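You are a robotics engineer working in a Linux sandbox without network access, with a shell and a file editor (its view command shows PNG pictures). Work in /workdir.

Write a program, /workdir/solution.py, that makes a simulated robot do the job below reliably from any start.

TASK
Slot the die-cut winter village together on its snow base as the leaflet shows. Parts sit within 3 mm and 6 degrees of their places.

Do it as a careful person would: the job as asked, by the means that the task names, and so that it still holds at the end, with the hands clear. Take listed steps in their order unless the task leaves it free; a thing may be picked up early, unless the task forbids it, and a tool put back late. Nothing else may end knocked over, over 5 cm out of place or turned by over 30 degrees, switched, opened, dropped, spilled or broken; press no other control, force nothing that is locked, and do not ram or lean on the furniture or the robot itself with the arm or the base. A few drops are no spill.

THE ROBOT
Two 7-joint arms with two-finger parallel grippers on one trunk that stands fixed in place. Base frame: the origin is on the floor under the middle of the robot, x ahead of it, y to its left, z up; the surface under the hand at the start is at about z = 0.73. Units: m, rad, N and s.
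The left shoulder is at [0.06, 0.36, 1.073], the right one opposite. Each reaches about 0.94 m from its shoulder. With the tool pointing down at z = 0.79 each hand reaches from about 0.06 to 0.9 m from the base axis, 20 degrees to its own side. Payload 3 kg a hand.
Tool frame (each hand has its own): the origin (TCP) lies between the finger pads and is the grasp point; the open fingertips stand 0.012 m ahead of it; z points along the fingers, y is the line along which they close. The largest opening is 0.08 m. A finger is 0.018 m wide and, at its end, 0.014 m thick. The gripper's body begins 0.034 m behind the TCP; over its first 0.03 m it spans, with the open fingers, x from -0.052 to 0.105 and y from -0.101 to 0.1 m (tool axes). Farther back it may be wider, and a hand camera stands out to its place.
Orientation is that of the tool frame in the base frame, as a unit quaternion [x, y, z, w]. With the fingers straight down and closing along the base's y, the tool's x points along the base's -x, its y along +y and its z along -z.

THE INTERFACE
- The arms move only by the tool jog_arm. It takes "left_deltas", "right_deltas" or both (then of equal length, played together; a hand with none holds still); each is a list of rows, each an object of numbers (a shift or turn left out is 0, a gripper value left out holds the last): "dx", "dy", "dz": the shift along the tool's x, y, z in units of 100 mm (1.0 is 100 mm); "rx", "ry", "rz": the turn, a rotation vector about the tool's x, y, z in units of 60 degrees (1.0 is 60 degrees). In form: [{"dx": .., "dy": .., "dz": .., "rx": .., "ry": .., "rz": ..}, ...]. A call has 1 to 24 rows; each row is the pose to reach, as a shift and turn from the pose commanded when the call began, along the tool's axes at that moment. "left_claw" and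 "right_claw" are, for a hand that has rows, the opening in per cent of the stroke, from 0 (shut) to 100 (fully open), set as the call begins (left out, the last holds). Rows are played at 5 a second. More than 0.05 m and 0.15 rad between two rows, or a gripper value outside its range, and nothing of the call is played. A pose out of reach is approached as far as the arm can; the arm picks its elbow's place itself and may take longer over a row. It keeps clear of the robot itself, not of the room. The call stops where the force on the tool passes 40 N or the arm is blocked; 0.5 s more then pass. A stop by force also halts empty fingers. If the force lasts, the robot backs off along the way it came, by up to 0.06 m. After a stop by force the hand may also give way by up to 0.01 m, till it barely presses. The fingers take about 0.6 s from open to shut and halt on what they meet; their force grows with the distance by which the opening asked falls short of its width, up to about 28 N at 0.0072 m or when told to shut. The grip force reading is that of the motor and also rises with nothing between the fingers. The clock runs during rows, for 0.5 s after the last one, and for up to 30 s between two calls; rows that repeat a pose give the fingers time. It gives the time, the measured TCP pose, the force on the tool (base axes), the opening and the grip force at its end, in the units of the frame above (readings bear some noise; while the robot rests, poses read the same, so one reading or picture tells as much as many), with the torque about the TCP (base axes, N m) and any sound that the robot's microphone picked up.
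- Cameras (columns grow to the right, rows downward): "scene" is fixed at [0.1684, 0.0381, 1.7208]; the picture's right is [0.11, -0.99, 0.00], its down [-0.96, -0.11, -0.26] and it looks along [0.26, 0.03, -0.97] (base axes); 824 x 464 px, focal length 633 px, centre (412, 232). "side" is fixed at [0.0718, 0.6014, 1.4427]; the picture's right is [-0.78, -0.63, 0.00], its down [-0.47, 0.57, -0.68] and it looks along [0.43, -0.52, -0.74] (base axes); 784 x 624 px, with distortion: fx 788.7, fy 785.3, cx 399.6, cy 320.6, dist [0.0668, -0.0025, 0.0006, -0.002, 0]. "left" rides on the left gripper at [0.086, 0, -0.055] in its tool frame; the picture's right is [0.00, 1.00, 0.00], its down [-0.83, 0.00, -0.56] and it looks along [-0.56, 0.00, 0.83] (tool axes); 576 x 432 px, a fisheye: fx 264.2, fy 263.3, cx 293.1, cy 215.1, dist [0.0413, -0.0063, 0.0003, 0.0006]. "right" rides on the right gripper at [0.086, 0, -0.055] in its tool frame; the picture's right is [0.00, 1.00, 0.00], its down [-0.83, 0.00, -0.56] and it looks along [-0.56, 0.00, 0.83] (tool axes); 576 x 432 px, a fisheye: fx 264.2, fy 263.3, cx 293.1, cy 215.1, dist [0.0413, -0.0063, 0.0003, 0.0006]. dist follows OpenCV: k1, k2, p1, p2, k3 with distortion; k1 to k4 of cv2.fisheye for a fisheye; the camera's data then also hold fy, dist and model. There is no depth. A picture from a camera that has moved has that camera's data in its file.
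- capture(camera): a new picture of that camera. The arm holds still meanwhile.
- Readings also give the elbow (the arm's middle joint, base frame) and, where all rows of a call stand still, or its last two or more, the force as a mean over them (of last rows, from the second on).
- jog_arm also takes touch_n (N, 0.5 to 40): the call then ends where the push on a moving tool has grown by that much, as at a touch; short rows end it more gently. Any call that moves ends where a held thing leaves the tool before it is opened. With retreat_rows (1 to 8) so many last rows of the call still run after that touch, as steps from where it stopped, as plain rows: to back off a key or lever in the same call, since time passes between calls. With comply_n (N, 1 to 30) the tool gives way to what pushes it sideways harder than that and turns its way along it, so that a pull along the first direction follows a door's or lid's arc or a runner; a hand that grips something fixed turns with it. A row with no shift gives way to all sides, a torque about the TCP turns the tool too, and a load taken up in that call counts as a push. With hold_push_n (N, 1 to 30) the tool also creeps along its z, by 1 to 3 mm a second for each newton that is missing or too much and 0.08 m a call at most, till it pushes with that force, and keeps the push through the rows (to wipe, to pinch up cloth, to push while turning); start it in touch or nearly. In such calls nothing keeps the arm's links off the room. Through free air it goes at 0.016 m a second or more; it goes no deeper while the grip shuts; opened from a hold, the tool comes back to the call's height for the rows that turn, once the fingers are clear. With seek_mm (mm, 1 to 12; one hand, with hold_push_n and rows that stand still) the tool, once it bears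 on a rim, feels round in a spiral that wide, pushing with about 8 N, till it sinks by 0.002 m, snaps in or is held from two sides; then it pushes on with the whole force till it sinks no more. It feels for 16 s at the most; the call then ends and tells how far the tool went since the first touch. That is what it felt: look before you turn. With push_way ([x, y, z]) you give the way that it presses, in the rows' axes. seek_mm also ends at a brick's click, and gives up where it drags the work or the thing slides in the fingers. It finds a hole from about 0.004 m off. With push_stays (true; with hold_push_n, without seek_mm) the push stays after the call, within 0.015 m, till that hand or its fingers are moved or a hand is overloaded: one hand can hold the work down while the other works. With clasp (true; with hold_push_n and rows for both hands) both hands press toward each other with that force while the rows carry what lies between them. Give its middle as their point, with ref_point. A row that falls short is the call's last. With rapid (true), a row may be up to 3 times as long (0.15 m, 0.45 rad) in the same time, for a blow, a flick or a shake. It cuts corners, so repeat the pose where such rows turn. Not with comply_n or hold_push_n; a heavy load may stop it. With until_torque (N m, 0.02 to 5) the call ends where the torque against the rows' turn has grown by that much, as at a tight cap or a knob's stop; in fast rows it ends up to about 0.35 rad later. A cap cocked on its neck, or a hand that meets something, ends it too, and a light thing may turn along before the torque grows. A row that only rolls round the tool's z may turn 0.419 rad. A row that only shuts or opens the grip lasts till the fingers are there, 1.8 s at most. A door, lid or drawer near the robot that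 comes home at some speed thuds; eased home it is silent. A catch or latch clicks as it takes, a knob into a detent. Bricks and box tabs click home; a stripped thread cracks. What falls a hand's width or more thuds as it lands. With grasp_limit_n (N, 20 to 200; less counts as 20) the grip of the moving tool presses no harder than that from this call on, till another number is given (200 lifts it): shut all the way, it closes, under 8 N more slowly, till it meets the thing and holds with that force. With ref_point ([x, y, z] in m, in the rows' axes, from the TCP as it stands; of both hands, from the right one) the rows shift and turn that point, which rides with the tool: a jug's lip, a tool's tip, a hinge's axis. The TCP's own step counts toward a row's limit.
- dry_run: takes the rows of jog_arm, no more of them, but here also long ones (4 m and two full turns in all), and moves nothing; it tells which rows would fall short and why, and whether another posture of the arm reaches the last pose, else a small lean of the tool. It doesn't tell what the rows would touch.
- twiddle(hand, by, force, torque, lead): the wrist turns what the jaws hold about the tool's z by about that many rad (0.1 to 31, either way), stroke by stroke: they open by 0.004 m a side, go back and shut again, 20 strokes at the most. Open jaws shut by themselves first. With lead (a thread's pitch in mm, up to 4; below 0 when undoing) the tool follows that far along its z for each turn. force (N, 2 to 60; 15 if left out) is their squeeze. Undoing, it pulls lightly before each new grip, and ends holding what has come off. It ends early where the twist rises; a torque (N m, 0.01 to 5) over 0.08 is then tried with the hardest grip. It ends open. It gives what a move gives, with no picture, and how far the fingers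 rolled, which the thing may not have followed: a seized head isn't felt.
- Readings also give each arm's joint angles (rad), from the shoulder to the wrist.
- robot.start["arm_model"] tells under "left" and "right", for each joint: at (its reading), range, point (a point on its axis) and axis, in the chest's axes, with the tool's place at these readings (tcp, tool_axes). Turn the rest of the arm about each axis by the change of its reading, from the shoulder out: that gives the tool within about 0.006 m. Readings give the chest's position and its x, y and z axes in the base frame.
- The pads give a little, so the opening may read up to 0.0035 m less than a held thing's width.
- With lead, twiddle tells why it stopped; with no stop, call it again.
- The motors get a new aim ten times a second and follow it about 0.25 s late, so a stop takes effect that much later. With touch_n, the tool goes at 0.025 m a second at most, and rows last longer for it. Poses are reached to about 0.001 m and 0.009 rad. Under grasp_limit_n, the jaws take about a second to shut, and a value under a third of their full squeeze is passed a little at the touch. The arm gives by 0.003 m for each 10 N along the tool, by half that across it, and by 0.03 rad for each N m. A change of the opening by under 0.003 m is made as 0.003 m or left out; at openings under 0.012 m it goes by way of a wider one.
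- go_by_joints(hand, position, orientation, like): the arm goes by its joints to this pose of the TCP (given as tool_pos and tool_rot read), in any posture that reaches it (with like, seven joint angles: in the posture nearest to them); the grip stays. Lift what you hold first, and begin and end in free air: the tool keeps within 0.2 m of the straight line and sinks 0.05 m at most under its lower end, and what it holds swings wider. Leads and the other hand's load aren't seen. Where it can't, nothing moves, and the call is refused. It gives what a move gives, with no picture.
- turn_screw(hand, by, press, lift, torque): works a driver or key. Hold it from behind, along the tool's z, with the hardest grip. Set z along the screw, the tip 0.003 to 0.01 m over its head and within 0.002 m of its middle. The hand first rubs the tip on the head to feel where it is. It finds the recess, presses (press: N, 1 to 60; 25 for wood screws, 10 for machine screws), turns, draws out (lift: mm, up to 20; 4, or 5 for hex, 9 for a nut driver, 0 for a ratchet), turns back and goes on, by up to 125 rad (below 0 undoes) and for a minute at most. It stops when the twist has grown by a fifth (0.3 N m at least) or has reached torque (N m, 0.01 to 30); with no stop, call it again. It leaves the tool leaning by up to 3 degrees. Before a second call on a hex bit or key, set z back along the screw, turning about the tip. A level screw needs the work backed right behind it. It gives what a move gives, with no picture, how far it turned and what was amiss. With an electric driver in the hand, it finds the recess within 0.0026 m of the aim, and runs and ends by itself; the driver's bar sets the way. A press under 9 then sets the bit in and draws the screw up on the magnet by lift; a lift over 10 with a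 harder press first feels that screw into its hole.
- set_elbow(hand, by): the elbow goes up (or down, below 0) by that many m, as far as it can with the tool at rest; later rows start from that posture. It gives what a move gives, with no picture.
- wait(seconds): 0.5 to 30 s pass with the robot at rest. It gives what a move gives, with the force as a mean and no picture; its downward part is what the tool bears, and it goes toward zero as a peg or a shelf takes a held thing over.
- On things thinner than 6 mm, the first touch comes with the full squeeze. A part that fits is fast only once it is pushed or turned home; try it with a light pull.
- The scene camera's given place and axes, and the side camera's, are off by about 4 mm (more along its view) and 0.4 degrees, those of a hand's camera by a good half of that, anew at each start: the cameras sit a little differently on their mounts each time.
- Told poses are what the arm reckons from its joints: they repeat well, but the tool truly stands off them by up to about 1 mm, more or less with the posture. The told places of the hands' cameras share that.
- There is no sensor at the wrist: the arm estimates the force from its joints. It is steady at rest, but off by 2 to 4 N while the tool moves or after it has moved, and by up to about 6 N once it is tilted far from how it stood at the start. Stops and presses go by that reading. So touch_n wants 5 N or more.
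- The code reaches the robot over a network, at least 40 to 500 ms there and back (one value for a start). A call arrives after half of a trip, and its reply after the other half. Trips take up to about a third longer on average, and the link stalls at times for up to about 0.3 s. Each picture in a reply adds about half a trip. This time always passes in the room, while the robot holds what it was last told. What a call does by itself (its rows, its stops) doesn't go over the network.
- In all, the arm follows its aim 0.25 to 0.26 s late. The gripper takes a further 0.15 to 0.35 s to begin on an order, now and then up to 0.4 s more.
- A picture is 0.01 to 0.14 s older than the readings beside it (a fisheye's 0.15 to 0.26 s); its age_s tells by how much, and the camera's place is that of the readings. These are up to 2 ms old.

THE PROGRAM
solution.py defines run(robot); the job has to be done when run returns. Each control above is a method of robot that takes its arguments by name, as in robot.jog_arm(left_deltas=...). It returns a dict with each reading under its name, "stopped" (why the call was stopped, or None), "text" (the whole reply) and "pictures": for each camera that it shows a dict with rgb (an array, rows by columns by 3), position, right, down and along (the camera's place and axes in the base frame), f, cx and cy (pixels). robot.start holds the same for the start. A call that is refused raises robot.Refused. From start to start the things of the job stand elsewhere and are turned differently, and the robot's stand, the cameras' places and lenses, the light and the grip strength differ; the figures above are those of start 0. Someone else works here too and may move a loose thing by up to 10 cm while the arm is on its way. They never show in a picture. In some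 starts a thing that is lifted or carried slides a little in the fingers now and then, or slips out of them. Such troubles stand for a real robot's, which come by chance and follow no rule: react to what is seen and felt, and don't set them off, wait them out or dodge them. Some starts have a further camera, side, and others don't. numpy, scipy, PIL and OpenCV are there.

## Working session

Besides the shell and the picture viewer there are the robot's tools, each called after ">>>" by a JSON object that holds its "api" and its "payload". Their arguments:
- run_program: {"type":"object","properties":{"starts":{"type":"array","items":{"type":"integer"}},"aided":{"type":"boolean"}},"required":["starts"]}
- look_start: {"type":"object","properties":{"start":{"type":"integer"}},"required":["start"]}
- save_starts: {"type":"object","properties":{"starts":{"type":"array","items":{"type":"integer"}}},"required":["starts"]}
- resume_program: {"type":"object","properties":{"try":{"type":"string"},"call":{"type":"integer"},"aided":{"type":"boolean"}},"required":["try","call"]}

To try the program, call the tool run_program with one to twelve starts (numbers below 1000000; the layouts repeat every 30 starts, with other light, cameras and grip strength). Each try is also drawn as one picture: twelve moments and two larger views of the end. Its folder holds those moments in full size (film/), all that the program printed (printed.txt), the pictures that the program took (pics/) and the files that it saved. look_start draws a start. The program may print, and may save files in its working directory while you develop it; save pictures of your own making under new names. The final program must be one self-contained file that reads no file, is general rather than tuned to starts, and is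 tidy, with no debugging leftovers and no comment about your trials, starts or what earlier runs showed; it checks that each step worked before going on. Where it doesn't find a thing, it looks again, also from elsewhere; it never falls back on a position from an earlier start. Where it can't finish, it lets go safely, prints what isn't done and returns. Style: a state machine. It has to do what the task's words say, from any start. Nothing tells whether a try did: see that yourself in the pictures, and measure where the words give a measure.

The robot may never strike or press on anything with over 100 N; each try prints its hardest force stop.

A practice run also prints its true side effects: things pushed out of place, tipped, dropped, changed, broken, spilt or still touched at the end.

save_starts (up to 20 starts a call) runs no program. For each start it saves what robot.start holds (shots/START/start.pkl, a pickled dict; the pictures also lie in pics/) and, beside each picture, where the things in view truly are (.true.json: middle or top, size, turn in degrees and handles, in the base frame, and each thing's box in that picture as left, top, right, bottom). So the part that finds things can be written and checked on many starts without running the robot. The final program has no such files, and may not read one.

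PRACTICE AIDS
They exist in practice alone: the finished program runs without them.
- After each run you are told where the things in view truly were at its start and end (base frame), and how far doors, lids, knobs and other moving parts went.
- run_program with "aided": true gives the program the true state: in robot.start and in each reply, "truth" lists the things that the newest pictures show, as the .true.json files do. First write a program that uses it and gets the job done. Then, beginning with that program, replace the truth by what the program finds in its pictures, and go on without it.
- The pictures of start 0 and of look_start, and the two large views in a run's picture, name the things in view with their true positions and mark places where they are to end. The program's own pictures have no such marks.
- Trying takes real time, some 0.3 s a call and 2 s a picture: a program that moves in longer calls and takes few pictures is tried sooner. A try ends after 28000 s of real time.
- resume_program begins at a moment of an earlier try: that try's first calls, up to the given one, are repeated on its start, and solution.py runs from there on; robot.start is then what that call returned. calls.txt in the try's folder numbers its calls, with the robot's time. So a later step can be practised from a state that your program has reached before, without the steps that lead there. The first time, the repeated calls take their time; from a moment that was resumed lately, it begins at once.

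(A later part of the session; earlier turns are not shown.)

```bash
cd /workdir && cat src/a_head.py src/b_kit.py src/h_arm.py src/i_grips.py src/z_dev.py
```

```text
"""Slots the die-cut winter village together on its snow base, in the leaflet's order."""
import itertools
import math
from collections import Counter
from contextlib import suppress
from dataclasses import dataclass, replace
from enum import Enum, auto
from functools import lru_cache, partial
from operator import itemgetter

import cv2
import numpy as np
from scipy.ndimage import gaussian_filter1d, maximum_filter
from scipy.optimize import least_squares
from scipy.spatial.transform import Rotation

MM = 0.001
UP = np.array([0.0, 0.0, 1.0])
LEVEL, ANY = (2, 3, 4), (0, 1, 2, 3, 4, 5)      # freedoms of a pose, see Pose.changed
first = itemgetter(0)


def turn(axis, degrees):
    return Rotation.from_euler(axis, degrees, degrees=True).as_matrix()


def rotation(vector):
    return Rotation.from_rotvec(vector).as_matrix()


def rotvec(matrix):
    return Rotation.from_matrix(matrix).as_rotvec()


def unit(vector):
    return np.asarray(vector) / np.linalg.norm(vector)


def angle(one, other):
    """The angle between two directions, in degrees."""
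    return math.degrees(math.acos(np.clip(unit(one) @ unit(other), -1, 1)))


def grid(*axes):
    """All points with coordinates from the three axes, as rows."""
    return np.stack(np.meshgrid(*axes, indexing='ij'), -1).reshape(-1, 3)


class Pose:
    """A rigid placement: position p and rotation matrix R."""

    def __init__(self, p=(0, 0, 0), R=np.eye(3)):
        self.p = np.array(p, float)
        self.R = np.array(R, float)

    def __matmul__(self, other):
        return Pose(self.p + self.R @ other.p, self.R @ other.R)

    def __call__(self, points):
        return np.asarray(points) @ self.R.T + self.p

    def inverse(self):
        return Pose(-self.R.T @ self.p, self.R.T)

    def shifted(self, by):
        return Pose(self.p + by, self.R)

    def raised(self, by):
        return Pose(self.p + UP * by, self.R)

    def at_height(self, z):
        return Pose([self.p[0], self.p[1], z], self.R)

    def changed(self, free, amounts, lever):
        """Turned about (0 to 2) and shifted along (3 to 5) the listed own axes, by millimetres at the lever's end."""
        change = np.zeros(6)
        change[list(free)] = amounts
        return self @ Pose(change[3:] * MM, rotation(change[:3] / lever))

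    @property
    def yaw(self):
        return math.degrees(math.atan2(self.R[1, 0], self.R[0, 0]))


def flat_pose(x, y, z, yaw):
    return Pose([x, y, z], turn('z', yaw))


HALF_TURN = flat_pose(0, 0, 0, 180)


def facing(pose, way):
    """The pose or its half turn, whichever has its y axis toward `way`: a piece is the same both ways round."""
    return pose if pose.R[:, 1] @ way >= 0 else pose @ HALF_TURN


# ---------------------------------------------------------------- the kit, in millimetres
# The base's frame has x toward the backdrop, y to the left and its origin on the middle of its top.
# A piece's frame has x across the board, y along it and its origin on the middle of its standing edge.

BASE_SIZE = (130, 280)
SQUARE = 36.2
COTTAGES = {'red': (4, 48), 'blue': (4, -48)}
BOARD, SLOT = 3.0, 3.15
TAB_DEPTH = 8.5
RACK = 19.0         # a rack's width
RACK_DROP = 2.2     # from the base's top down to a rack's top
MAT_DROP = 10.3     # from the base's top down to the mat

MAT, SNOW, NEUTRAL = (120, 140, 140), (235, 235, 240), (160, 160, 145)
RED, BLUE, GREEN, TEAL = (175, 45, 40), (45, 105, 175), (28, 85, 40), (35, 140, 125)
WHITE, GLASS, DOOR, GOLD = (210, 215, 215), (200, 175, 80), (65, 48, 30), (195, 165, 40)
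NIGHT, MOON, HAT, BRICK = (54, 44, 108), (220, 218, 165), (22, 24, 28), (130, 62, 48)


def on_base(point):
    """Whether a point in the base's frame lies over the base or its corner blocks."""
    return bool((np.abs(point[:2]) < (np.array(BASE_SIZE) / 2 + 20) * MM).all())


def box(half, bottom, top, at=0.0):
    return [(at - half, bottom), (at + half, bottom), (at + half, top), (at - half, top)]


def oval(half, height, middle):
    t = np.linspace(0, 2 * np.pi, 48, endpoint=False)
    return np.stack([half * np.cos(t), middle + height * np.sin(t)], 1)


def mirrored(right_half):
    return [*right_half, *[(-u, h) for u, h in right_half[::-1]]]


def wave(half, middle, swing, period, phase=1):
    u = np.linspace(-half, half, 101)
    return np.stack([u, middle + phase * swing * np.cos(2 * np.pi * u / period)], 1)


def garland(middle, swing, period):
    line = wave(22, middle, swing, period)
    return np.concatenate([line + (0, 1.2), line[::-1] - (0, 1.2)]), WHITE


def window(at, half, bottom, top):
    return [(box(half, bottom, top, at), WHITE), (box(half - 1, bottom + 1, top - 1, at), GLASS)]


@dataclass(eq=False)
class Kind:
    """A kind of piece: its outline, its ground colour and the shapes printed on both its faces."""
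    name: str
    outline: list
    colour: tuple
    print: list
    tabs: tuple = ()        # offset along the piece and length of each tab

    def __post_init__(self):
        self.half, self.height = np.max(self.outline, 0)
        self.middle = UP * self.height / 2 * MM
        self.sunk = 0.0 if self.tabs else TAB_DEPTH     # how far its standing edge lies under the top of its rack


def gable(name, colour):
    doors = [(box(7, 0, 21.4), WHITE), (box(5.6, 0, 19.3), DOOR)]
    windows = window(0, 5, 30.4, 41.6) + window(15.5, 4.2, 10.4, 22.8) + window(-15.5, 4.2, 10.4, 22.8)
    return Kind(name, mirrored([(24, 0), (24, 34), (0, 56)]), colour, doors + windows, ((0, 24),))


def side(name, colour):
    windows = window(9.6, 5.6, 9.6, 23.8) + window(-9.6, 5.6, 9.6, 23.8)
    return Kind(name, box(20.5, 0, 32), colour, windows, ((0, 24),))


FIR_TIERS = [(22, 0), (12, 20), (17.5, 20), (7.5, 40), (13, 40)]
BACKDROP = Kind('backdrop', [(75, 0), *oval(75, 46, 46)[:25], (-75, 0)], NIGHT,
                [(oval(10.1, 10.1, 73.7), MOON), ([*wave(75, 20.7, 6.5, 87), (75, 0), (-75, 0)], WHITE)],
                ((45, 20), (-45, 20)))
SNOWMAN = Kind('snowman', mirrored([(8, 0), (12, 5), (13, 11), (12, 17), (6.5, 22.5), (9, 28), (9, 33), (7, 37.5),
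                                    (9, 38), (9, 39.5), (6, 39.5), (6, 47.5)]), WHITE,
               [(box(9, 37.7, 48), HAT), (box(7, 21.2, 24.4), RED), (box(1, 32, 33.6, 3), HAT),
                (box(1, 32, 33.6, -3), HAT), *[(box(0.8, h - 0.8, h + 0.8), HAT) for h in (6.6, 11.6, 16.6)]],
               ((0, 13),))
SIDES = {'red': side('red side', RED), 'blue': side('blue side', BLUE)}
GABLES = {'red': gable('red gable', RED), 'blue': gable('blue gable', BLUE)}
FORKED = Kind('forked fir half', mirrored([*FIR_TIERS, (5.5, 56), (3, 56), (1.6, 53), (1.6, 29)]), GREEN,
              [garland(2.8, 0.7, 7.3), garland(22.8, 0.7, 7.6), garland(42.4, 0.7, 11.3)], ((0, 18.1),))
STARRED = Kind('starred fir half', mirrored([(1.6, 29), (1.6, 0), *FIR_TIERS, (2.7, 65.3), (5.7, 71), (0, 78)]), TEAL,
               [garland(2.5, 1, 8.5), garland(22.1, 1, 8.5), garland(42.1, 1, 8.3), (box(6, 65.3, 78), GOLD)])
ROOF = Kind('roof', box(29, 0, 41.5), WHITE, [])
BOARDS = (BACKDROP, SNOWMAN, *SIDES.values(), *GABLES.values(), FORKED, STARRED)

ROOF_SPAN, RIDGE, CHIMNEY = 29.2, 27.7, 8.0
ROOF_SEAT = 30.0    # height of a seated roof's eaves over the base


@dataclass(eq=False)
class Place:
    """Where a piece belongs on the base, and how the hand holds it so as to clear what stands there by then."""
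    kind: Kind
    x: float
    y: float
    grip: float                 # the TCP's height on the piece
    crosswise: bool = False
    z: float = 0.0
    aside: float = 0.0          # the TCP's offset along the piece, toward the hand's camera
    lean: float = 0.0           # the hand's lean in degrees, away from the base's middle
    detour: float = 0.0         # offset in x while the piece sinks past its neighbours' ends
    opening: float = 12.0       # of the fingers, to let go

    @property
    def pose(self):
        return flat_pose(self.x * MM, self.y * MM, self.z * MM, 90 if self.crosswise else 0)

    @property
    def entry(self):
        """The height over its seat at which the piece, coming down, is first beside another one or over its slot."""
        return FORKED.height if self.kind is STARRED else 24 if self.kind is ROOF else 34 if self.detour else 12

    @property
    def guided(self):
        """The height over its seat below which the piece finds the rest of its way when it is let go."""
        return 24 if self.kind is STARRED else 14 if self.kind is ROOF else TAB_DEPTH - 3

    def camera_side(self, arm_side):
        """Along y, the side on which the hand's camera rides: the arm's own, but outward next to the backdrop."""
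        return np.sign(self.y) if self.x > 20 and self.y else arm_side

    def __str__(self):
        return f'{self.kind.name} at ({self.x:g}, {self.y:g})'


FIRS = ((26, 112), (26, -112), (-34, 108))
PLACES = [
    Place(BACKDROP, 53, 0, 86),
    Place(SNOWMAN, -38, -106, 45),
    *[Place(SIDES[colour], x, y + math.copysign(22.5, y * out), 30, crosswise=True, aside=9)
      for colour, (x, y) in COTTAGES.items() for out in (1, -1)],
    *[Place(GABLES[colour], x + 22.5, y, 59, lean=20, detour=2, opening=7)
      for colour, (x, y) in COTTAGES.items()],
    *[Place(GABLES[colour], x - 22.5, y, 58, lean=9, detour=-2) for colour, (x, y) in COTTAGES.items()],
    *[Place(ROOF, x, y, 42.5, crosswise=True, z=ROOF_SEAT) for x, y in COTTAGES.values()],
    *[Place(FORKED, x, y, 52) for x, y in FIRS],
    *[Place(STARRED, x, y, 72, crosswise=True) for x, y in FIRS],
]


# ---------------------------------------------------------------- the arms

DOWN = turn('y', 180)
FINGERTIP = 12 * MM
STROKE, LOOSE = 80.0, 7.0      # openings: the widest, and one that only just frees a board
EYE = np.array([0.086, 0.0, -0.055])
WRIST, WRIST_OFFSET, FOLDED = 0.207, 0.088, 0.222     # wrist over the TCP, off its axis, and nearest to the shoulder
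TOUCH = 8.0
TRAVEL = 0.21                  # over the base, for moves by the joints


class Trouble(Exception):
    """A move was refused or ran into something that it should not have met."""


def eye_pose(eye, way):
    """The tool's pose, fingers down, that has the camera at `eye` and on the side `way` of the fingers."""
    turned = turn('z', math.degrees(math.atan2(-way[1], -way[0]))) @ DOWN
    return Pose(eye - turned @ EYE, turned)


class Arm:
    """One arm with its gripper and hand camera. It keeps its own estimate of the base, as its camera sees it."""

    def __init__(self, robot, name):
        self.robot, self.name = robot, name
        self.side = 1 if name == 'left' else -1
        model, chest = robot.start['arm_model'][name], np.array(robot.start['chest position'])
        self.model_angles, self.limits = np.array(model['at']), np.array(model['range'])
        self.pivots, self.axes = np.array(model['point']) + chest, np.array(model['axis'])
        self.model_tool = Pose(np.array(model['tcp']) + chest, np.array(model['tool_axes']).T)
        self.mount, self.bleed = Pose(), None
        self.base = None
        self.read(robot.start)
        self.aim = self.pose

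    def read(self, reply):
        self.pose = Pose(reply[f'{self.name}_tool_pos'], Rotation.from_quat(reply[f'{self.name}_tool_rot']).as_matrix())
        self.width = reply[f'{self.name}_width'] / MM
        self.stopped = reply['stopped']
        self.fell_short = 'out of reach' in reply['text']

    def distance(self, point):
        """The level distance of a point from the shoulder."""
        return float(np.linalg.norm((point - self.pivots[0])[:2]))

    def reachable(self, pose):
        """The pose, moved away from the shoulder where the elbow could not fold far enough for it."""
        x, y, z = pose([0, 0, -WRIST]) - self.pivots[0]
        least = WRIST_OFFSET + math.sqrt(max(FOLDED ** 2 - z ** 2, 0))
        return pose.shifted(np.array([x, y, 0]) * max(least / math.hypot(x, y) - 1, 0))

    def posture(self, goal):
        """Joint angles for a pose of the tool, and whether they reach it.

        The arm stays in an upright plane, which keeps the elbow off the walls.
        """
        def errors(angles):
            chain = Pose()
            for pivot, spin in zip(self.pivots, rotation(self.axes * (angles - self.model_angles)[:, None])):
                chain = chain @ Pose(pivot - spin @ pivot, spin)
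            tool = chain @ self.model_tool
            return np.concatenate([(tool.p - goal.p) * 10, rotvec(tool.R.T @ goal.R) * 3, angles[2:3]])

        heading = math.atan2(*(goal.p - self.pivots[0])[1::-1])
        roll = math.radians(Pose(R=goal.R @ DOWN).yaw)
        low, high = self.limits.T
        seed = np.clip([-self.side * heading, 0, 0, 2.2, 0, 0.9, self.side * (roll - heading)], low + 0.1, high - 0.1)
        fit = least_squares(errors, seed, bounds=(low + 0.03, high - 0.03), max_nfev=40)
        return fit.x, np.abs(fit.fun[:6]).max() < 0.02

    def reaches(self, pose):
        return np.linalg.norm(self.reachable(pose).p - pose.p) < MM and self.posture(pose)[1]

    def swing(self, goal):
        """Goes to a pose high in free air by the joints, which also puts the elbow back in its place."""
        goal = self.reachable(goal)
        try:
            self.read(self.robot.go_by_joints(hand=self.name, position=goal.p.tolist(),
                                              orientation=Rotation.from_matrix(goal.R).as_quat().tolist(),
                                              like=self.posture(goal)[0].tolist()))
        except self.robot.Refused:
            self.move(goal)
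            return
        self.aim = self.pose if self.stopped else goal
        if self.stopped:
            raise Trouble(self.stopped)

    def play(self, poses, opening=None, **options):
        """Plays poses as rows; returns whether all of them were played."""
        if opening is not None:
            options[f'{self.name}_claw'] = 100 * opening / STROKE
        for row in range(0, len(poses), 24):
            batch = poses[row:row + 24]
            steps = [self.aim.inverse() @ pose for pose in batch]
            rows = [dict(zip(('dx', 'dy', 'dz', 'rx', 'ry', 'rz'),
                             map(float, [*step.p * 10, *rotvec(step.R) * 3 / math.pi]))) for step in steps]
            try:
                self.read(self.robot.jog_arm(**{f'{self.name}_deltas': rows}, **options))
            except self.robot.Refused as refusal:
                raise Trouble(str(refusal)) from refusal
            if self.stopped or self.fell_short:
                self.aim = self.pose
                return False
            self.aim = batch[-1]
        return True

    def path(self, goals, pace):
        poses, start = [], self.aim
        for goal in goals:
            spin = rotvec(start.R.T @ goal.R)
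            count = math.ceil(max(np.linalg.norm(goal.p - start.p) / pace, np.linalg.norm(spin) / 0.13, 1))
            poses += [Pose(start.p + (goal.p - start.p) * k / count, start.R @ rotation(spin * k / count))
                      for k in range(1, count + 1)]
< truncated lines 361-374 >
...lf.stopped)

    def wiggle(self, middle):
        """Circles in a small spiral round a pose."""
        turns = zip(np.linspace(0.6, 1.8, 16) * MM, np.arange(16) * math.pi / 4)
        self.play([middle.shifted([r * math.cos(t), r * math.sin(t), 0]) for r, t in turns] + [middle])

    def grip(self, opening):
        self.play([self.aim] * 5, opening)

    def rise_to(self, z):
        if self.aim.p[2] < z:
            self.move(self.aim.at_height(z))

    def go_over(self, goal, loaded=False):
        """Rises clear of everything and swings to just over a pose."""
        height = self.base.p[2] + TRAVEL + 0.02 * loaded
        self.rise_to(height)
        self.swing(goal.at_height(max(height, goal.p[2])))

    def park(self):
        if self.base is not None:
            _, y, z = self.base.p
            goal = eye_pose(np.array([0.57, y + self.side * 0.54, z + 0.42]), (0, self.side))
            if np.linalg.norm(self.aim.p - goal.p) > 0.02:
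                self.go_over(goal)

    def withdraw(self, opening):
        """Opens, backs away from the other hand and parks."""
        self.grip(opening)
        back = self.aim @ Pose([0, 0, -0.05])
        self.move(back, pace=0.012)
        self.move(back.shifted([0, self.side * 0.12, 0]))
        self.park()

    def take(self, pose, grip):
        """Comes down over the piece at a pose and shuts the fingers on it; returns the grip as it came out."""
        goal = pose @ grip.hold
        over = goal @ Pose([0, 0, -0.025])
        above = self.reachable(over)
        self.move(above.at_height(max(self.aim.p[2], above.p[2])), above.raised(0.008), above,
                  opening=min(grip.opening + 2 * np.linalg.norm(above.p - over.p) / MM, STROKE))
        if self.feel(goal, pace=2.5 * MM) and np.linalg.norm(self.pose.p - goal.p) > 3.2 * MM:
            raise Trouble('the fingers met something on their way to the piece')
        self.grip(0)
        if not self.holds(grip.span):
            raise Trouble('the piece is not between the fingers')
        return replace(grip, hold=grip.hold @ Pose(goal.inverse()(self.pose.p) * (1, 0, 1)))

    def holds(self, span):
        return max(span - 5, 1.0) < self.width < span + 1.5

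    def look(self):
        return Picture(self.robot.capture(camera=self.name)['pictures'][self.name], self.mount)

    def boxes(self):
        """Boxes round the two fingers and the gripper's body."""
        inner, outer = self.width / 2 - 2, self.width / 2 + 27
        return [(self.pose, (-12, inner, -40), (12, outer, 14)), (self.pose, (-12, -outer, -40), (12, -inner, 14)),
                (self.pose, (-60, -105, -120), (34, 105, -31))]



# ---------------------------------------------------------------- ways to take a piece

@dataclass(eq=False)
class Grip:
    """The tool's pose in a piece's frame, the span between the fingers, their opening before, and how good it is."""
    hold: Pose
    span: float = BOARD
    opening: float = 20.0
    merit: float = 0.0
    usual: bool = False     # whether the piece can be slotted in like this


def both_ways(grip):
    return grip, replace(grip, hold=HALF_TURN @ grip.hold)


def camera_ahead(grip):
    """The same grip, told so that the hand's camera lies toward the piece's y axis."""
    return max(both_ways(grip), key=lambda way: way.hold.R[1, 0])


def pivoted(grip, degrees):
    """The hold after the piece has turned between the fingertips."""
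    return grip.hold @ Pose([0, 0, FINGERTIP], turn('y', degrees)) @ Pose([0, 0, -FINGERTIP])


def hand_shape(opening):
    """The hand as boxes in the tool's frame, in millimetres. They run back to the wrist, so they cover its approach."""
    inner = opening / 2
    finger = [(-9, 9, inner, inner + 15.3, 12), (-10, 10, inner, inner + 21, -3), (-11, 11, inner, inner + 27, -13)]
    parts = [*finger, *[(x0, x1, -y1, -y0, z) for x0, x1, y0, y1, z in finger],
             (-31, 31, -100, 100, -34), (-52, 0, -14, 14, -42), (0, 105, -26, 26, -40), (-60, 60, -60, 60, -115)]
    return [(np.array([x0, y0, -250]), np.array([x1, y1, z])) for x0, x1, y0, y1, z in parts]


@lru_cache(maxsize=None)
def hand_cloud(opening):
    """Points over the front part of the hand."""
    return np.concatenate([grid(np.linspace(low[0], high[0], 9), np.linspace(low[1], high[1], 15),
                                high[2] - np.array([0, 5, 10, 20, 35, 50, 70]))
                           for low, high in hand_shape(opening)]) * MM


def clearance(tool, opening, points):
    """The gap between the hand and the nearest of some points, in millimetres."""
    local = tool.inverse()(points) / MM
    return min(np.maximum(low - local, local - high).max(1).min() for low, high in hand_shape(opening))


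def face_grips(kind):
    """Grips on a board's two faces, from all round its outline."""
    points = cloud(kind)
    for lean, offset in itertools.product(range(0, 360, 15), (0, -0.5, 0.5)):
        frame = Pose(R=turn('x', lean)) @ Pose(np.array([0, offset * kind.half, 0]) * MM)
        frame = frame.shifted(kind.middle)
        local = frame.inverse()(points * MM) / MM
        band = local[np.abs(local[:, 1]) < 9, 2]
        if len(band) and (band > band.max() - 13).sum() > 30:
            for yaw, opening in itertools.product((90, -90), (20, 11)):
                yield Grip(frame @ Pose(UP * (band.max() - 1) * MM, turn('z', yaw) @ DOWN), BOARD, opening, 4 + opening / 10)


def edge_grips(kind):
    """Pinches with the fingertips on two opposite edges of a board, the hand over the face that its x axis leaves."""
    points = cloud(kind, 1)
    along, up = np.eye(3)[1:]
    spans = [((0, 0, h), along, 2 * points[np.abs(points[:, 2] - h) < 1.2, 1].max(), 0)
             for h in np.arange(1, kind.height - 12, 5)]
    spans += [((0, at, -5), along, length, -1.5) for at, length in kind.tabs]
    spans += [((0, 0, (kind.height - TAB_DEPTH) / 2), up, kind.height + TAB_DEPTH, -1)]
    leans = [(0, 0), (0, -6), (0, 6), *[(sign * lean, sign * 8) for lean in (12, 24, 36, 48, 60) for sign in (1, -1)]]
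    for (middle, axis, span, merit), (lean, shift), way, depth in itertools.product(spans, leans, (1, -1), (2.5, 8)):
        square = np.array([np.cross(axis * way, (-1, 0, 0)), axis * way, (-1, 0, 0)]).T
        hold = Pose((np.array(middle) - (depth, 0, 0)) * MM, square @ turn('y', lean)) @ Pose([shift * MM, 0, -FINGERTIP])
        if span < STROKE - 10 and clearance(hold, span + 1, points * MM) > 0:
            yield Grip(hold, span, span + 9, merit + depth / 3 - abs(lean) / 20 - abs(shift) / 12)


@lru_cache(maxsize=None)
def spare_grips(kind):
    return [*face_grips(kind), *edge_grips(kind)]


def hand_over_looks(giving, taking):
    """The poses, in the piece's frame, from which the taking hand looks at the face that the giving one leaves free."""
    free, way = math.copysign(1, giving.hold.R[0, 2]), math.copysign(1, taking.hold.R[1, 0])
    return [eye_pose(np.array([free * x, way * y, z]), (0, way)) for x, y, z in ((0.13, 0.02, 0.14), (0.08, 0.06, 0.18))]


def hands_apart(giving, taking):
    """The least gap between the two hands during a hand-over."""
    opening = round(giving.span + 9)
    return min(min(clearance(giving.hold, opening, hold(hand_cloud(taking.opening))),
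                   clearance(hold, taking.opening, giving.hold(hand_cloud(opening))))
               for hold in (taking.hold, *hand_over_looks(giving, taking)))


def presentation(giving, taking, side):
    """How to turn a piece so that the two hands on it come from above, the giving one leaning to its own side."""
    one, other = -giving.hold.R[:, 2], -taking.hold.R[:, 2]
    lateral = unit(one - other) * side
    up = one + other if angle(one, other) < 170 else taking.hold.R[:, 0]
    up = unit(up - (up @ lateral) * lateral)
    return np.array([np.cross(lateral, up), lateral, up])


# ======== development logging (not part of the final file)
import builtins, pickle, time, traceback
_f = open('out.txt', 'w')
_S = dict(n=0, pic=0, t=0, truth=None, log=[])
def print(*a):
    if not str(a[0]).startswith('Not done'): builtins.print('[%d p%d %.0fs]' % (_S['n'], _S['pic'], _S['t']), *a, file=_f, flush=True)
def _r(v, k=1000, d=1): return np.round(np.asarray(v) * k, d).tolist()
class _Proxy:
    def __init__(s, r): s.r = r; s.start = r.start; s.Refused = r.Refused
    def __getattr__(s, name):
        def call(**kw):
            _S['n'] += 1
            try: o = getattr(s.r, name)(**kw)
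            except s.r.Refused as e:
                print('REFUSED', name, str(e)[:300]); raise
            if name == 'capture':
                _S['pic'] += 1
                if o.get('truth') is not None: _S['truth'] = o['truth']
            else: _S['t'] = o['t']
            _S['log'].append((_S['n'], name, {k: v for k, v in kw.items() if 'deltas' not in k}, {k: v for k, v in o.items() if k not in ('pictures', 'arm_model')}))
            if o.get('stopped') and 'as was asked' not in o['stopped']: print('STOP', o['stopped'][:150])
            for l in o['text'].split('\n'):
                if 'heard' in l or 'leant' in l or 'out of reach' in l: print('TEXT', l[:190])
            if 'right_elbow' in o and _S.get('job') and _S['job'].right.base is not None and o['right_elbow'][1] - _S['job'].right.base.p[1] < -0.475: print('ELBOW', _r(o['right_elbow'][1] - _S['job'].right.base.p[1]), o['right_tool_pos'], o['right_joint angles'])
            return o
        return call
def _wrap(owner, name, after, before=None):
    old = getattr(owner, name) if not isinstance(owner, dict) else owner[name]
    def new(*a, **k):
        b = before(*a, **k) if before else None
        o = old(*a, **k); after(o, b, *a, **k); return o
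    if isinstance(owner, dict): owner[name] = new
    else: setattr(owner, name, new)
def _q(a):
    o = [l for l in _S['log'] if l[1] != 'capture'][-1][3]
    return 'q%s elb%s' % (_r(o[a.name + '_joint angles'], 1, 2), _r(o[a.name + '_elbow'], 1, 2))
def _last(a, key): return [l for l in _S['log'] if l[1] != 'capture'][-1][3][a.name + '_' + key]
_wrap(globals(), 'calibrate', lambda o, b, *a: print('cal', _r(o[0].p), _r(rotvec(o[0].R)), _r(o[1].p), _r(rotvec(o[1].R), 57.3, 2), round(o[2], 2)))
_wrap(Arm, 'swing', lambda o, b, a, g: np.linalg.norm(a.pose.p - g.p) > .002 and print('  swing', a.name, _r(g.p, 1, 2), 'err', _r(a.pose.p - g.p), _q(a)))
_wrap(Arm, 'feel', lambda o, b, a, *g, **k: o and print('  feel', o, 'rest', _r(a.pose.p - g[-1].p), 'F', _last(a, 'wrist_force'), 'w', round(a.width, 1)))
_wrap(Job, 'track_base', lambda o, b, j, *a: print('  track', j.arm.base is not b, _r((b.inverse() @ j.arm.base).p[:2], d=2), round(j.arm.base.yaw - b.yaw, 2), _S.get('fb')), lambda j, *a: j.arm.base)
_wrap(globals(), 'fit_edges', lambda o, b, v, *a, **k: _S.update(fb=[(len(m.points), len(e)) for m, (_, e) in zip(o[1], v)]))
_wrap(globals(), 'fit_piece', lambda o, b, *a, **k: _S.update(fp=(round(o[0], 2), round(float(o[2]), 2))))
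_wrap(globals(), 'fit_roof', lambda o, b, *a, **k: _S.update(fp=(round(float(o[0]), 2), _S['fb'])))
_wrap(Job, 'survey', lambda o, b, j: print('survey', len(j.pieces), 'min', round(min([p.score for p in j.pieces] + [1]), 2), [k.name for k in j.missing()], [(_r(p.pose.p[:2], d=0), round(float(p.score), 2)) for p in j.pieces if p.kind is ROOF]))
_wrap(Job, 'locate', lambda o, b, j: print('locate', j.place, j.arm.name, o.name, _S['fp'], 'moved', _r((j.piece.pose.p - b.p)[:2]), 'yaw', round(j.piece.pose.yaw, 1), *([_r(j.piece.pose.p), _r(j.piece.pose.R[:2, 2], 57, 0)] if j.piece.kind is ROOF else [])), lambda j: j.piece.pose)
_wrap(Job, 'grasp', lambda o, b, j: print('  grasp w', round(j.arm.width, 1), 'hold', _r(j.grip.hold.p), 'F', _last(j.arm, 'wrist_force'), _q(j.arm)))
_wrap(Arm, 'wiggle', lambda o, b, a, g: print('  WIGGLE'))
_wrap(Job, 'adjust', lambda o, b, j: print('ADJUST', j.place))
_wrap(Job, 'put_down', lambda o, b, j: print('PUT_DOWN', j.place))
def _true(j, pose):
    k = j.place.kind; m = pose(k.middle - UP * (4.25 * MM if k.tabs else 0))
    c = [t for t in _S['truth'] or [] if k.name.split()[-1] in t['name']]
    t = min(c, key=lambda t: np.linalg.norm(t['centre'] - m), default=None)
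    return ('err', _r(m - t['centre']), t['yaw'], t['tilt']) if t else ()
_wrap(Job, 'measure', lambda o, b, j, k, g, p: print('  measure', round(o[0], 2), _r(o[1](k.middle)), 'n', _r(o[1].R[:, 0], 1, 2), 'up', _r(o[1].R[:, 2], 1, 2), *_true(j, o[1])))
_wrap(globals(), 'search_fallen', lambda o, b, *a: print('  fallen', [(round(s, 2), _r(p.p, 1, 2)) for s, p in sorted(o, key=first)[::-4][:3]]))
_wrap(Job, 'plan_pick_up', lambda o, b, j: print('PLAN', j.place, o[0].name, 'span', round(o[1].span, 1), 'hold', _r(o[1].hold.p, d=0), _r(o[1].hold.R[:, 2], 1, 1), 'lean', round(angle((j.piece.pose @ o[1].hold).R[:, 2], -UP)), 'gap', round(hands_apart(o[1], j.taking), 1) if o[2] is State.HAND_OVER else o[2].name), lambda j: pickle.dump(dict(place=PLACES.index(j.place), piece=(j.piece.pose.p, j.piece.pose.R), pieces=[(p.kind.name, p.pose.p, p.pose.R) for p in j.pieces], racks=[(p.kind.name, p.pose.p, p.pose.R) for p in j.racks], base=(j.arm.base.p, j.arm.base.R), start={k: v for k, v in j.robot.start.items() if k != 'pictures'}), open('plan%03d.pkl' % _S['n'], 'wb')))
_wrap(Arm, 'take', lambda o, b, a, p, g: (g.merit != 15 or a is not _S['job'].arm) and print('  take', a.name, 'w', round(a.width, 1), _r(o.hold.p - g.hold.p), 'F', _last(a, 'wrist_force'), _S.get('fp'), *_true(_S['job'], p)))
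_wrap(Job, 'sink', lambda o, b, j, g, *a: print('  sink' if o < j.place.guided else '  MISS', _r(j.arm.pose.p - g.p)))
_wrap(Job, 'inspect', lambda o, b, j, p: print('  inspect', p, _S['fp'], _r(o[1].p), _r(rotvec(o[1].R), 57.3), 'mid', _r(o[1]([0, 0, p.kind.height / 2000]) - [0, 0, p.kind.height / 2000])))
def run(robot):
    t = time.process_time()
    try:
        job = _S['job'] = Job(_Proxy(robot)); job.run()
    except Exception:
        print(traceback.format_exc()); builtins.print('EXC', traceback.format_exc()[-600:])
    print('cpu', round(time.process_time() - t))
    pickle.dump(_S['log'], open('log.pkl', 'wb'))


DROPS = {}
_carry = Job.carry
def carry(self):
    k = PLACES.index(self.place)
    if DROPS.get(k) is not None and self.grip:
        f = DROPS.pop(k); arm, place, hold = self.arm, self.place, self.grip.hold
        goal = self.seat(place) @ hold
        way = np.linspace(arm.aim.p[:2], goal.p[:2], 30)
        tops = [pose.p[2] + kind.height * MM for kind, pose in self.standing() if np.linalg.norm(way - pose.p[:2], axis=1).min() < (kind.half + place.kind.half + 25) * MM]
        height = max([arm.base.p[2] + 0.025, *tops]) + (14 + TAB_DEPTH) * MM + hold.p[2]
        arm.move(arm.aim.at_height(height))
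        P = arm.path([goal.at_height(height)], 0.03); n = max(int(f * len(P)) - 2, 0)
        if n: arm.play(P[:n])
        arm.play([arm.reachable(p) for p in P[n:n + 5]], opening=12)
        print('DROP', place, _r(arm.pose.p, 1, 3))
        self.expect_held()
    return _carry(self)
Job.carry = carry
```

>>> {"api": "run_program", "payload": {"starts": [38,43,44,2,36,7]}}

```text
start 38: the program ran to its end; ended at 826 s after 435 calls; force stops 0; side effects: none; picture: runs/021_start38/film.png
truly, at the start (base frame, m): night sky backdrop middle [0.61, 0.317, 0.798], turned -90.0 degrees; red cottage side middle [0.4, 0.36, 0.768], turned -90.0 degrees; red cottage gable middle [0.47, 0.274, 0.78], turned -90.0 degrees; red cottage side middle [0.4, -0.272, 0.768], turned -90.0 degrees; red cottage gable middle [0.61, -0.25, 0.78], turned -90.0 degrees; blue cottage side middle [0.4, 0.274, 0.768], turned -90.0 degrees; blue cottage gable middle [0.54, 0.36, 0.78], turned -90.0 degrees; blue cottage side middle [0.4, -0.142, 0.768], turned -90.0 degrees; blue cottage gable middle [0.47, -0.164, 0.78], turned -90.0 degrees; green forked fir half middle [0.47, 0.36, 0.78], turned -90.0 degrees; teal starred fir half middle [0.54, 0.274, 0.786], turned -90.0 degrees; green forked fir half middle [0.54, -0.164, 0.78], turned -90.0 degrees; teal starred fir half middle [0.61, -0.164, 0.786], turned -90.0 degrees; green forked fir half middle [0.47, -0.25, 0.78], turned -90.0 degrees; teal starred fir half middle [0.54, -0.25, 0.786], turned -90.0 degrees; board snowman middle [0.4, -0.207, 0.776], turned -90.0 degrees
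truly, at the end (base frame, m): night sky backdrop middle [0.588, 0.055, 0.8], turned -90.0 degrees; red cottage side middle [0.54, 0.126, 0.77], turned 0.0 degrees; red cottage gable middle [0.562, 0.103, 0.782], turned -90.0 degrees; red cottage side middle [0.54, 0.081, 0.77], turned -180.0 degrees; red cottage gable middle [0.517, 0.103, 0.782], turned -90.0 degrees; blue cottage side middle [0.539, 0.03, 0.77], turned 0.0 degrees; blue cottage gable middle [0.517, 0.007, 0.782], turned -90.0 degrees; blue cottage side middle [0.539, -0.015, 0.77], turned -180.0 degrees; blue cottage gable middle [0.562, 0.007, 0.782], turned -90.0 degrees; green forked fir half middle [0.561, 0.167, 0.782], turned -90.0 degrees; teal starred fir half middle [0.562, 0.167, 0.797], turned 0.0 degrees; green forked fir half middle [0.561, -0.057, 0.782], turned -90.0 degrees; teal starred fir half middle [0.561, -0.057, 0.797], turned -180.0 degrees; green forked fir half middle [0.501, 0.163, 0.782], turned -90.0 degrees; teal starred fir half middle [0.501, 0.163, 0.797], turned -180.0 degrees; board snowman middle [0.497, -0.051, 0.778], turned -90.0 degrees

start 43: the program ran to its end; ended at 1237 s after 589 calls; force stops 0; side effects: none; picture: runs/021_start43/film.png
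truly, at the start (base frame, m): night sky backdrop middle [0.56, 0.267, 0.798], turned -90.0 degrees; red cottage side middle [0.35, 0.31, 0.768], turned -90.0 degrees; red cottage gable middle [0.42, 0.224, 0.78], turned -90.0 degrees; red cottage side middle [0.35, -0.322, 0.768], turned -90.0 degrees; red cottage gable middle [0.56, -0.3, 0.78], turned -90.0 degrees; blue cottage side middle [0.35, 0.224, 0.768], turned -90.0 degrees; blue cottage gable middle [0.49, 0.31, 0.78], turned -90.0 degrees; blue cottage side middle [0.35, -0.192, 0.768], turned -90.0 degrees; blue cottage gable middle [0.42, -0.214, 0.78], turned -90.0 degrees; green forked fir half middle [0.42, 0.31, 0.78], turned -90.0 degrees; teal starred fir half middle [0.49, 0.224, 0.786], turned -90.0 degrees; green forked fir half middle [0.49, -0.214, 0.78], turned -90.0 degrees; teal starred fir half middle [0.56, -0.214, 0.786], turned -90.0 degrees; green forked fir half middle [0.42, -0.3, 0.78], turned -90.0 degrees; teal starred fir half middle [0.49, -0.3, 0.786], turned -90.0 degrees; board snowman middle [0.35, -0.257, 0.776], turned -90.0 degrees
truly, at the end (base frame, m): night sky backdrop middle [0.538, 0.005, 0.8], turned 90.0 degrees; red cottage side middle [0.489, 0.075, 0.77], turned 0.0 degrees; red cottage gable middle [0.511, 0.053, 0.782], turned -90.0 degrees; red cottage side middle [0.489, 0.03, 0.77], turned -180.0 degrees; red cottage gable middle [0.466, 0.053, 0.782], turned -90.0 degrees; blue cottage side middle [0.488, -0.022, 0.77], turned 0.0 degrees; blue cottage gable middle [0.465, -0.043, 0.782], turned -90.0 degrees; blue cottage side middle [0.488, -0.066, 0.77], turned -180.0 degrees; blue cottage gable middle [0.51, -0.044, 0.782], turned -90.0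 degrees; green forked fir half middle [0.511, 0.116, 0.782], turned -90.0 degrees; teal starred fir half middle [0.511, 0.116, 0.797], turned -1.0 degrees; green forked fir half middle [0.511, -0.107, 0.782], turned -90.0 degrees; teal starred fir half middle [0.511, -0.107, 0.797], turned 180.0 degrees; green forked fir half middle [0.45, 0.113, 0.782], turned -90.0 degrees; teal starred fir half middle [0.45, 0.113, 0.797], turned 180.0 degrees; board snowman middle [0.447, -0.102, 0.778], turned -90.0 degrees

start 44: the program ran to its end; ended at 1538 s after 685 calls; force stops 0; side effects: none; picture: runs/021_start44/film.png
truly, at the start (base frame, m): night sky backdrop middle [0.56, 0.317, 0.798], turned -90.0 degrees; red cottage side middle [0.35, 0.36, 0.768], turned -90.0 degrees; red cottage gable middle [0.42, 0.274, 0.78], turned -90.0 degrees; red cottage side middle [0.35, -0.272, 0.768], turned -90.0 degrees; red cottage gable middle [0.56, -0.25, 0.78], turned -90.0 degrees; blue cottage side middle [0.35, 0.274, 0.768], turned -90.0 degrees; blue cottage gable middle [0.49, 0.36, 0.78], turned -90.0 degrees; blue cottage side middle [0.35, -0.142, 0.768], turned -90.0 degrees; blue cottage gable middle [0.42, -0.164, 0.78], turned -90.0 degrees; green forked fir half middle [0.42, 0.36, 0.78], turned -90.0 degrees; teal starred fir half middle [0.49, 0.274, 0.786], turned -90.0 degrees; green forked fir half middle [0.49, -0.164, 0.78], turned -90.0 degrees; teal starred fir half middle [0.56, -0.164, 0.786], turned -90.0 degrees; green forked fir half middle [0.42, -0.25, 0.78], turned -90.0 degrees; teal starred fir half middle [0.49, -0.25, 0.786], turned -90.0 degrees; board snowman middle [0.35, -0.207, 0.776], turned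 -90.0 degrees
truly, at the end (base frame, m): night sky backdrop middle [0.575, 0.003, 0.779], turned -40.0 degrees; red cottage side middle [0.49, 0.125, 0.77], turned 0.0 degrees; red cottage gable middle [0.512, 0.104, 0.782], turned -90.0 degrees; red cottage side middle [0.489, 0.082, 0.77], turned 180.0 degrees; red cottage gable middle [0.467, 0.104, 0.782], turned -90.0 degrees; blue cottage side middle [0.489, 0.03, 0.77], turned 0.0 degrees; blue cottage gable middle [0.466, 0.008, 0.782], turned -90.0 degrees; blue cottage side middle [0.489, -0.015, 0.77], turned 180.0 degrees; blue cottage gable middle [0.511, 0.007, 0.782], turned -90.0 degrees; green forked fir half middle [0.511, 0.167, 0.782], turned -90.0 degrees; teal starred fir half middle [0.511, 0.167, 0.797], turned 0.0 degrees; green forked fir half middle [0.511, -0.057, 0.782], turned -91.0 degrees; teal starred fir half middle [0.511, -0.057, 0.797], turned 171.0 degrees; green forked fir half middle [0.451, 0.163, 0.782], turned -90.0 degrees; teal starred fir half middle [0.451, 0.163, 0.797], turned 180.0 degrees; board snowman middle [0.447, -0.051, 0.778], turned -90.0 degrees

start 2: the program ran to its end; ended at 1344 s after 639 calls; force stops 0; side effects: none; picture: runs/021_start2/film.png
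truly, at the start (base frame, m): night sky backdrop middle [0.66, 0.267, 0.798], turned -90.0 degrees; red cottage side middle [0.45, 0.31, 0.768], turned -90.0 degrees; red cottage gable middle [0.52, 0.224, 0.78], turned -90.0 degrees; red cottage side middle [0.45, -0.322, 0.768], turned -90.0 degrees; red cottage gable middle [0.66, -0.3, 0.78], turned -90.0 degrees; blue cottage side middle [0.45, 0.224, 0.768], turned -90.0 degrees; blue cottage gable middle [0.59, 0.31, 0.78], turned -90.0 degrees; blue cottage side middle [0.45, -0.192, 0.768], turned -90.0 degrees; blue cottage gable middle [0.52, -0.214, 0.78], turned -90.0 degrees; green forked fir half middle [0.52, 0.31, 0.78], turned -90.0 degrees; teal starred fir half middle [0.59, 0.224, 0.786], turned -90.0 degrees; green forked fir half middle [0.59, -0.214, 0.78], turned -90.0 degrees; teal starred fir half middle [0.66, -0.214, 0.786], turned -90.0 degrees; green forked fir half middle [0.52, -0.3, 0.78], turned -90.0 degrees; teal starred fir half middle [0.59, -0.3, 0.786], turned -90.0 degrees; board snowman middle [0.45, -0.257, 0.776], turned -90.0 degrees
truly, at the end (base frame, m): night sky backdrop middle [0.517, -0.121, 0.759], turned -2.0 degrees; red cottage side middle [0.59, 0.076, 0.77], turned 0.0 degrees; red cottage gable middle [0.612, 0.053, 0.782], turned -90.0 degrees; red cottage side middle [0.59, 0.031, 0.77], turned -180.0 degrees; blue cottage side middle [0.59, -0.02, 0.77], turned 0.0 degrees; blue cottage gable middle [0.567, -0.042, 0.782], turned -90.0 degrees; blue cottage side middle [0.59, -0.065, 0.77], turned 180.0 degrees; blue cottage gable middle [0.612, -0.043, 0.782], turned -90.0 degrees; green forked fir half middle [0.612, 0.118, 0.782], turned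 -90.0 degrees; teal starred fir half middle [0.612, 0.118, 0.797], turned 0.0 degrees; green forked fir half middle [0.612, -0.107, 0.782], turned -90.0 degrees; teal starred fir half middle [0.612, -0.107, 0.797], turned 180.0 degrees; green forked fir half middle [0.552, 0.114, 0.782], turned 90.0 degrees; teal starred fir half middle [0.552, 0.114, 0.797], turned -180.0 degrees; board snowman middle [0.571, -0.196, 0.753], turned 175.0 degrees; snowy cottage roof middle [0.671, -0.022, 0.776], turned 81.0 degrees

start 36: the program ran to its end; ended at 1602 s after 742 calls; force stops 0; side effects: none; picture: runs/021_start36/film.png
truly, at the start (base frame, m): night sky backdrop middle [0.61, 0.317, 0.798], turned -90.0 degrees; red cottage side middle [0.4, 0.36, 0.768], turned -90.0 degrees; red cottage gable middle [0.47, 0.274, 0.78], turned -90.0 degrees; red cottage side middle [0.4, -0.272, 0.768], turned -90.0 degrees; red cottage gable middle [0.61, -0.25, 0.78], turned -90.0 degrees; blue cottage side middle [0.4, 0.274, 0.768], turned -90.0 degrees; blue cottage gable middle [0.54, 0.36, 0.78], turned -90.0 degrees; blue cottage side middle [0.4, -0.142, 0.768], turned -90.0 degrees; blue cottage gable middle [0.47, -0.164, 0.78], turned -90.0 degrees; green forked fir half middle [0.47, 0.36, 0.78], turned -90.0 degrees; teal starred fir half middle [0.54, 0.274, 0.786], turned -90.0 degrees; green forked fir half middle [0.54, -0.164, 0.78], turned -90.0 degrees; teal starred fir half middle [0.61, -0.164, 0.786], turned -90.0 degrees; green forked fir half middle [0.47, -0.25, 0.78], turned -90.0 degrees; teal starred fir half middle [0.54, -0.25, 0.786], turned -90.0 degrees; board snowman middle [0.4, -0.207, 0.776], turned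 -90.0 degrees
truly, at the end (base frame, m): night sky backdrop middle [0.425, -0.055, 0.797], turned 90.0 degrees; red cottage side middle [0.539, 0.126, 0.77], turned 0.0 degrees; red cottage gable middle [0.561, 0.104, 0.782], turned -90.0 degrees; red cottage side middle [0.539, 0.081, 0.77], turned -180.0 degrees; red cottage gable middle [0.516, 0.104, 0.782], turned -90.0 degrees; blue cottage side middle [0.539, 0.03, 0.77], turned 0.0 degrees; blue cottage gable middle [0.517, 0.008, 0.782], turned -90.0 degrees; blue cottage side middle [0.539, -0.015, 0.77], turned 180.0 degrees; blue cottage gable middle [0.562, 0.008, 0.782], turned -90.0 degrees; green forked fir half middle [0.561, 0.167, 0.782], turned -90.0 degrees; teal starred fir half middle [0.561, 0.168, 0.797], turned 0.0 degrees; green forked fir half middle [0.561, -0.057, 0.782], turned -90.0 degrees; teal starred fir half middle [0.561, -0.056, 0.797], turned 180.0 degrees; green forked fir half middle [0.501, 0.164, 0.782], turned -90.0 degrees; teal starred fir half middle [0.501, 0.164, 0.797], turned -180.0 degrees; board snowman middle [0.497, -0.051, 0.778], turned -90.0 degrees

start 7: the program ran to its end; ended at 1296 s after 630 calls; force stops 0; side effects: none; picture: runs/021_start7/film.png
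truly, at the start (base frame, m): night sky backdrop middle [0.71, 0.167, 0.798], turned -90.0 degrees; red cottage side middle [0.5, 0.21, 0.768], turned -90.0 degrees; red cottage gable middle [0.57, 0.124, 0.78], turned -90.0 degrees; red cottage side middle [0.5, -0.422, 0.768], turned -90.0 degrees; red cottage gable middle [0.71, -0.4, 0.78], turned -90.0 degrees; blue cottage side middle [0.5, 0.124, 0.768], turned -90.0 degrees; blue cottage gable middle [0.64, 0.21, 0.78], turned -90.0 degrees; blue cottage side middle [0.5, -0.292, 0.768], turned -90.0 degrees; blue cottage gable middle [0.57, -0.314, 0.78], turned -90.0 degrees; green forked fir half middle [0.57, 0.21, 0.78], turned -90.0 degrees; teal starred fir half middle [0.64, 0.124, 0.786], turned -90.0 degrees; green forked fir half middle [0.64, -0.314, 0.78], turned -90.0 degrees; teal starred fir half middle [0.71, -0.314, 0.786], turned -90.0 degrees; green forked fir half middle [0.57, -0.4, 0.78], turned -90.0 degrees; teal starred fir half middle [0.64, -0.4, 0.786], turned -90.0 degrees; board snowman middle [0.5, -0.357, 0.776], turned -90.0 degrees
truly, at the end (base frame, m): night sky backdrop middle [0.688, -0.095, 0.8], turned 90.0 degrees; red cottage side middle [0.639, -0.024, 0.77], turned 0.0 degrees; red cottage gable middle [0.661, -0.047, 0.782], turned -90.0 degrees; red cottage side middle [0.638, -0.069, 0.77], turned -180.0 degrees; red cottage gable middle [0.616, -0.047, 0.782], turned -90.0 degrees; blue cottage side middle [0.638, -0.12, 0.77], turned 0.0 degrees; blue cottage gable middle [0.616, -0.143, 0.782], turned -90.0 degrees; blue cottage side middle [0.638, -0.165, 0.77], turned -180.0 degrees; blue cottage gable middle [0.661, -0.143, 0.782], turned -90.0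 degrees; green forked fir half middle [0.661, 0.017, 0.782], turned -90.0 degrees; teal starred fir half middle [0.661, 0.017, 0.797], turned 0.0 degrees; green forked fir half middle [0.661, -0.207, 0.782], turned -90.0 degrees; teal starred fir half middle [0.661, -0.207, 0.797], turned -180.0 degrees; green forked fir half middle [0.601, 0.013, 0.782], turned -90.0 degrees; teal starred fir half middle [0.601, 0.013, 0.797], turned 180.0 degrees; board snowman middle [0.597, -0.201, 0.778], turned -90.0 degrees
```

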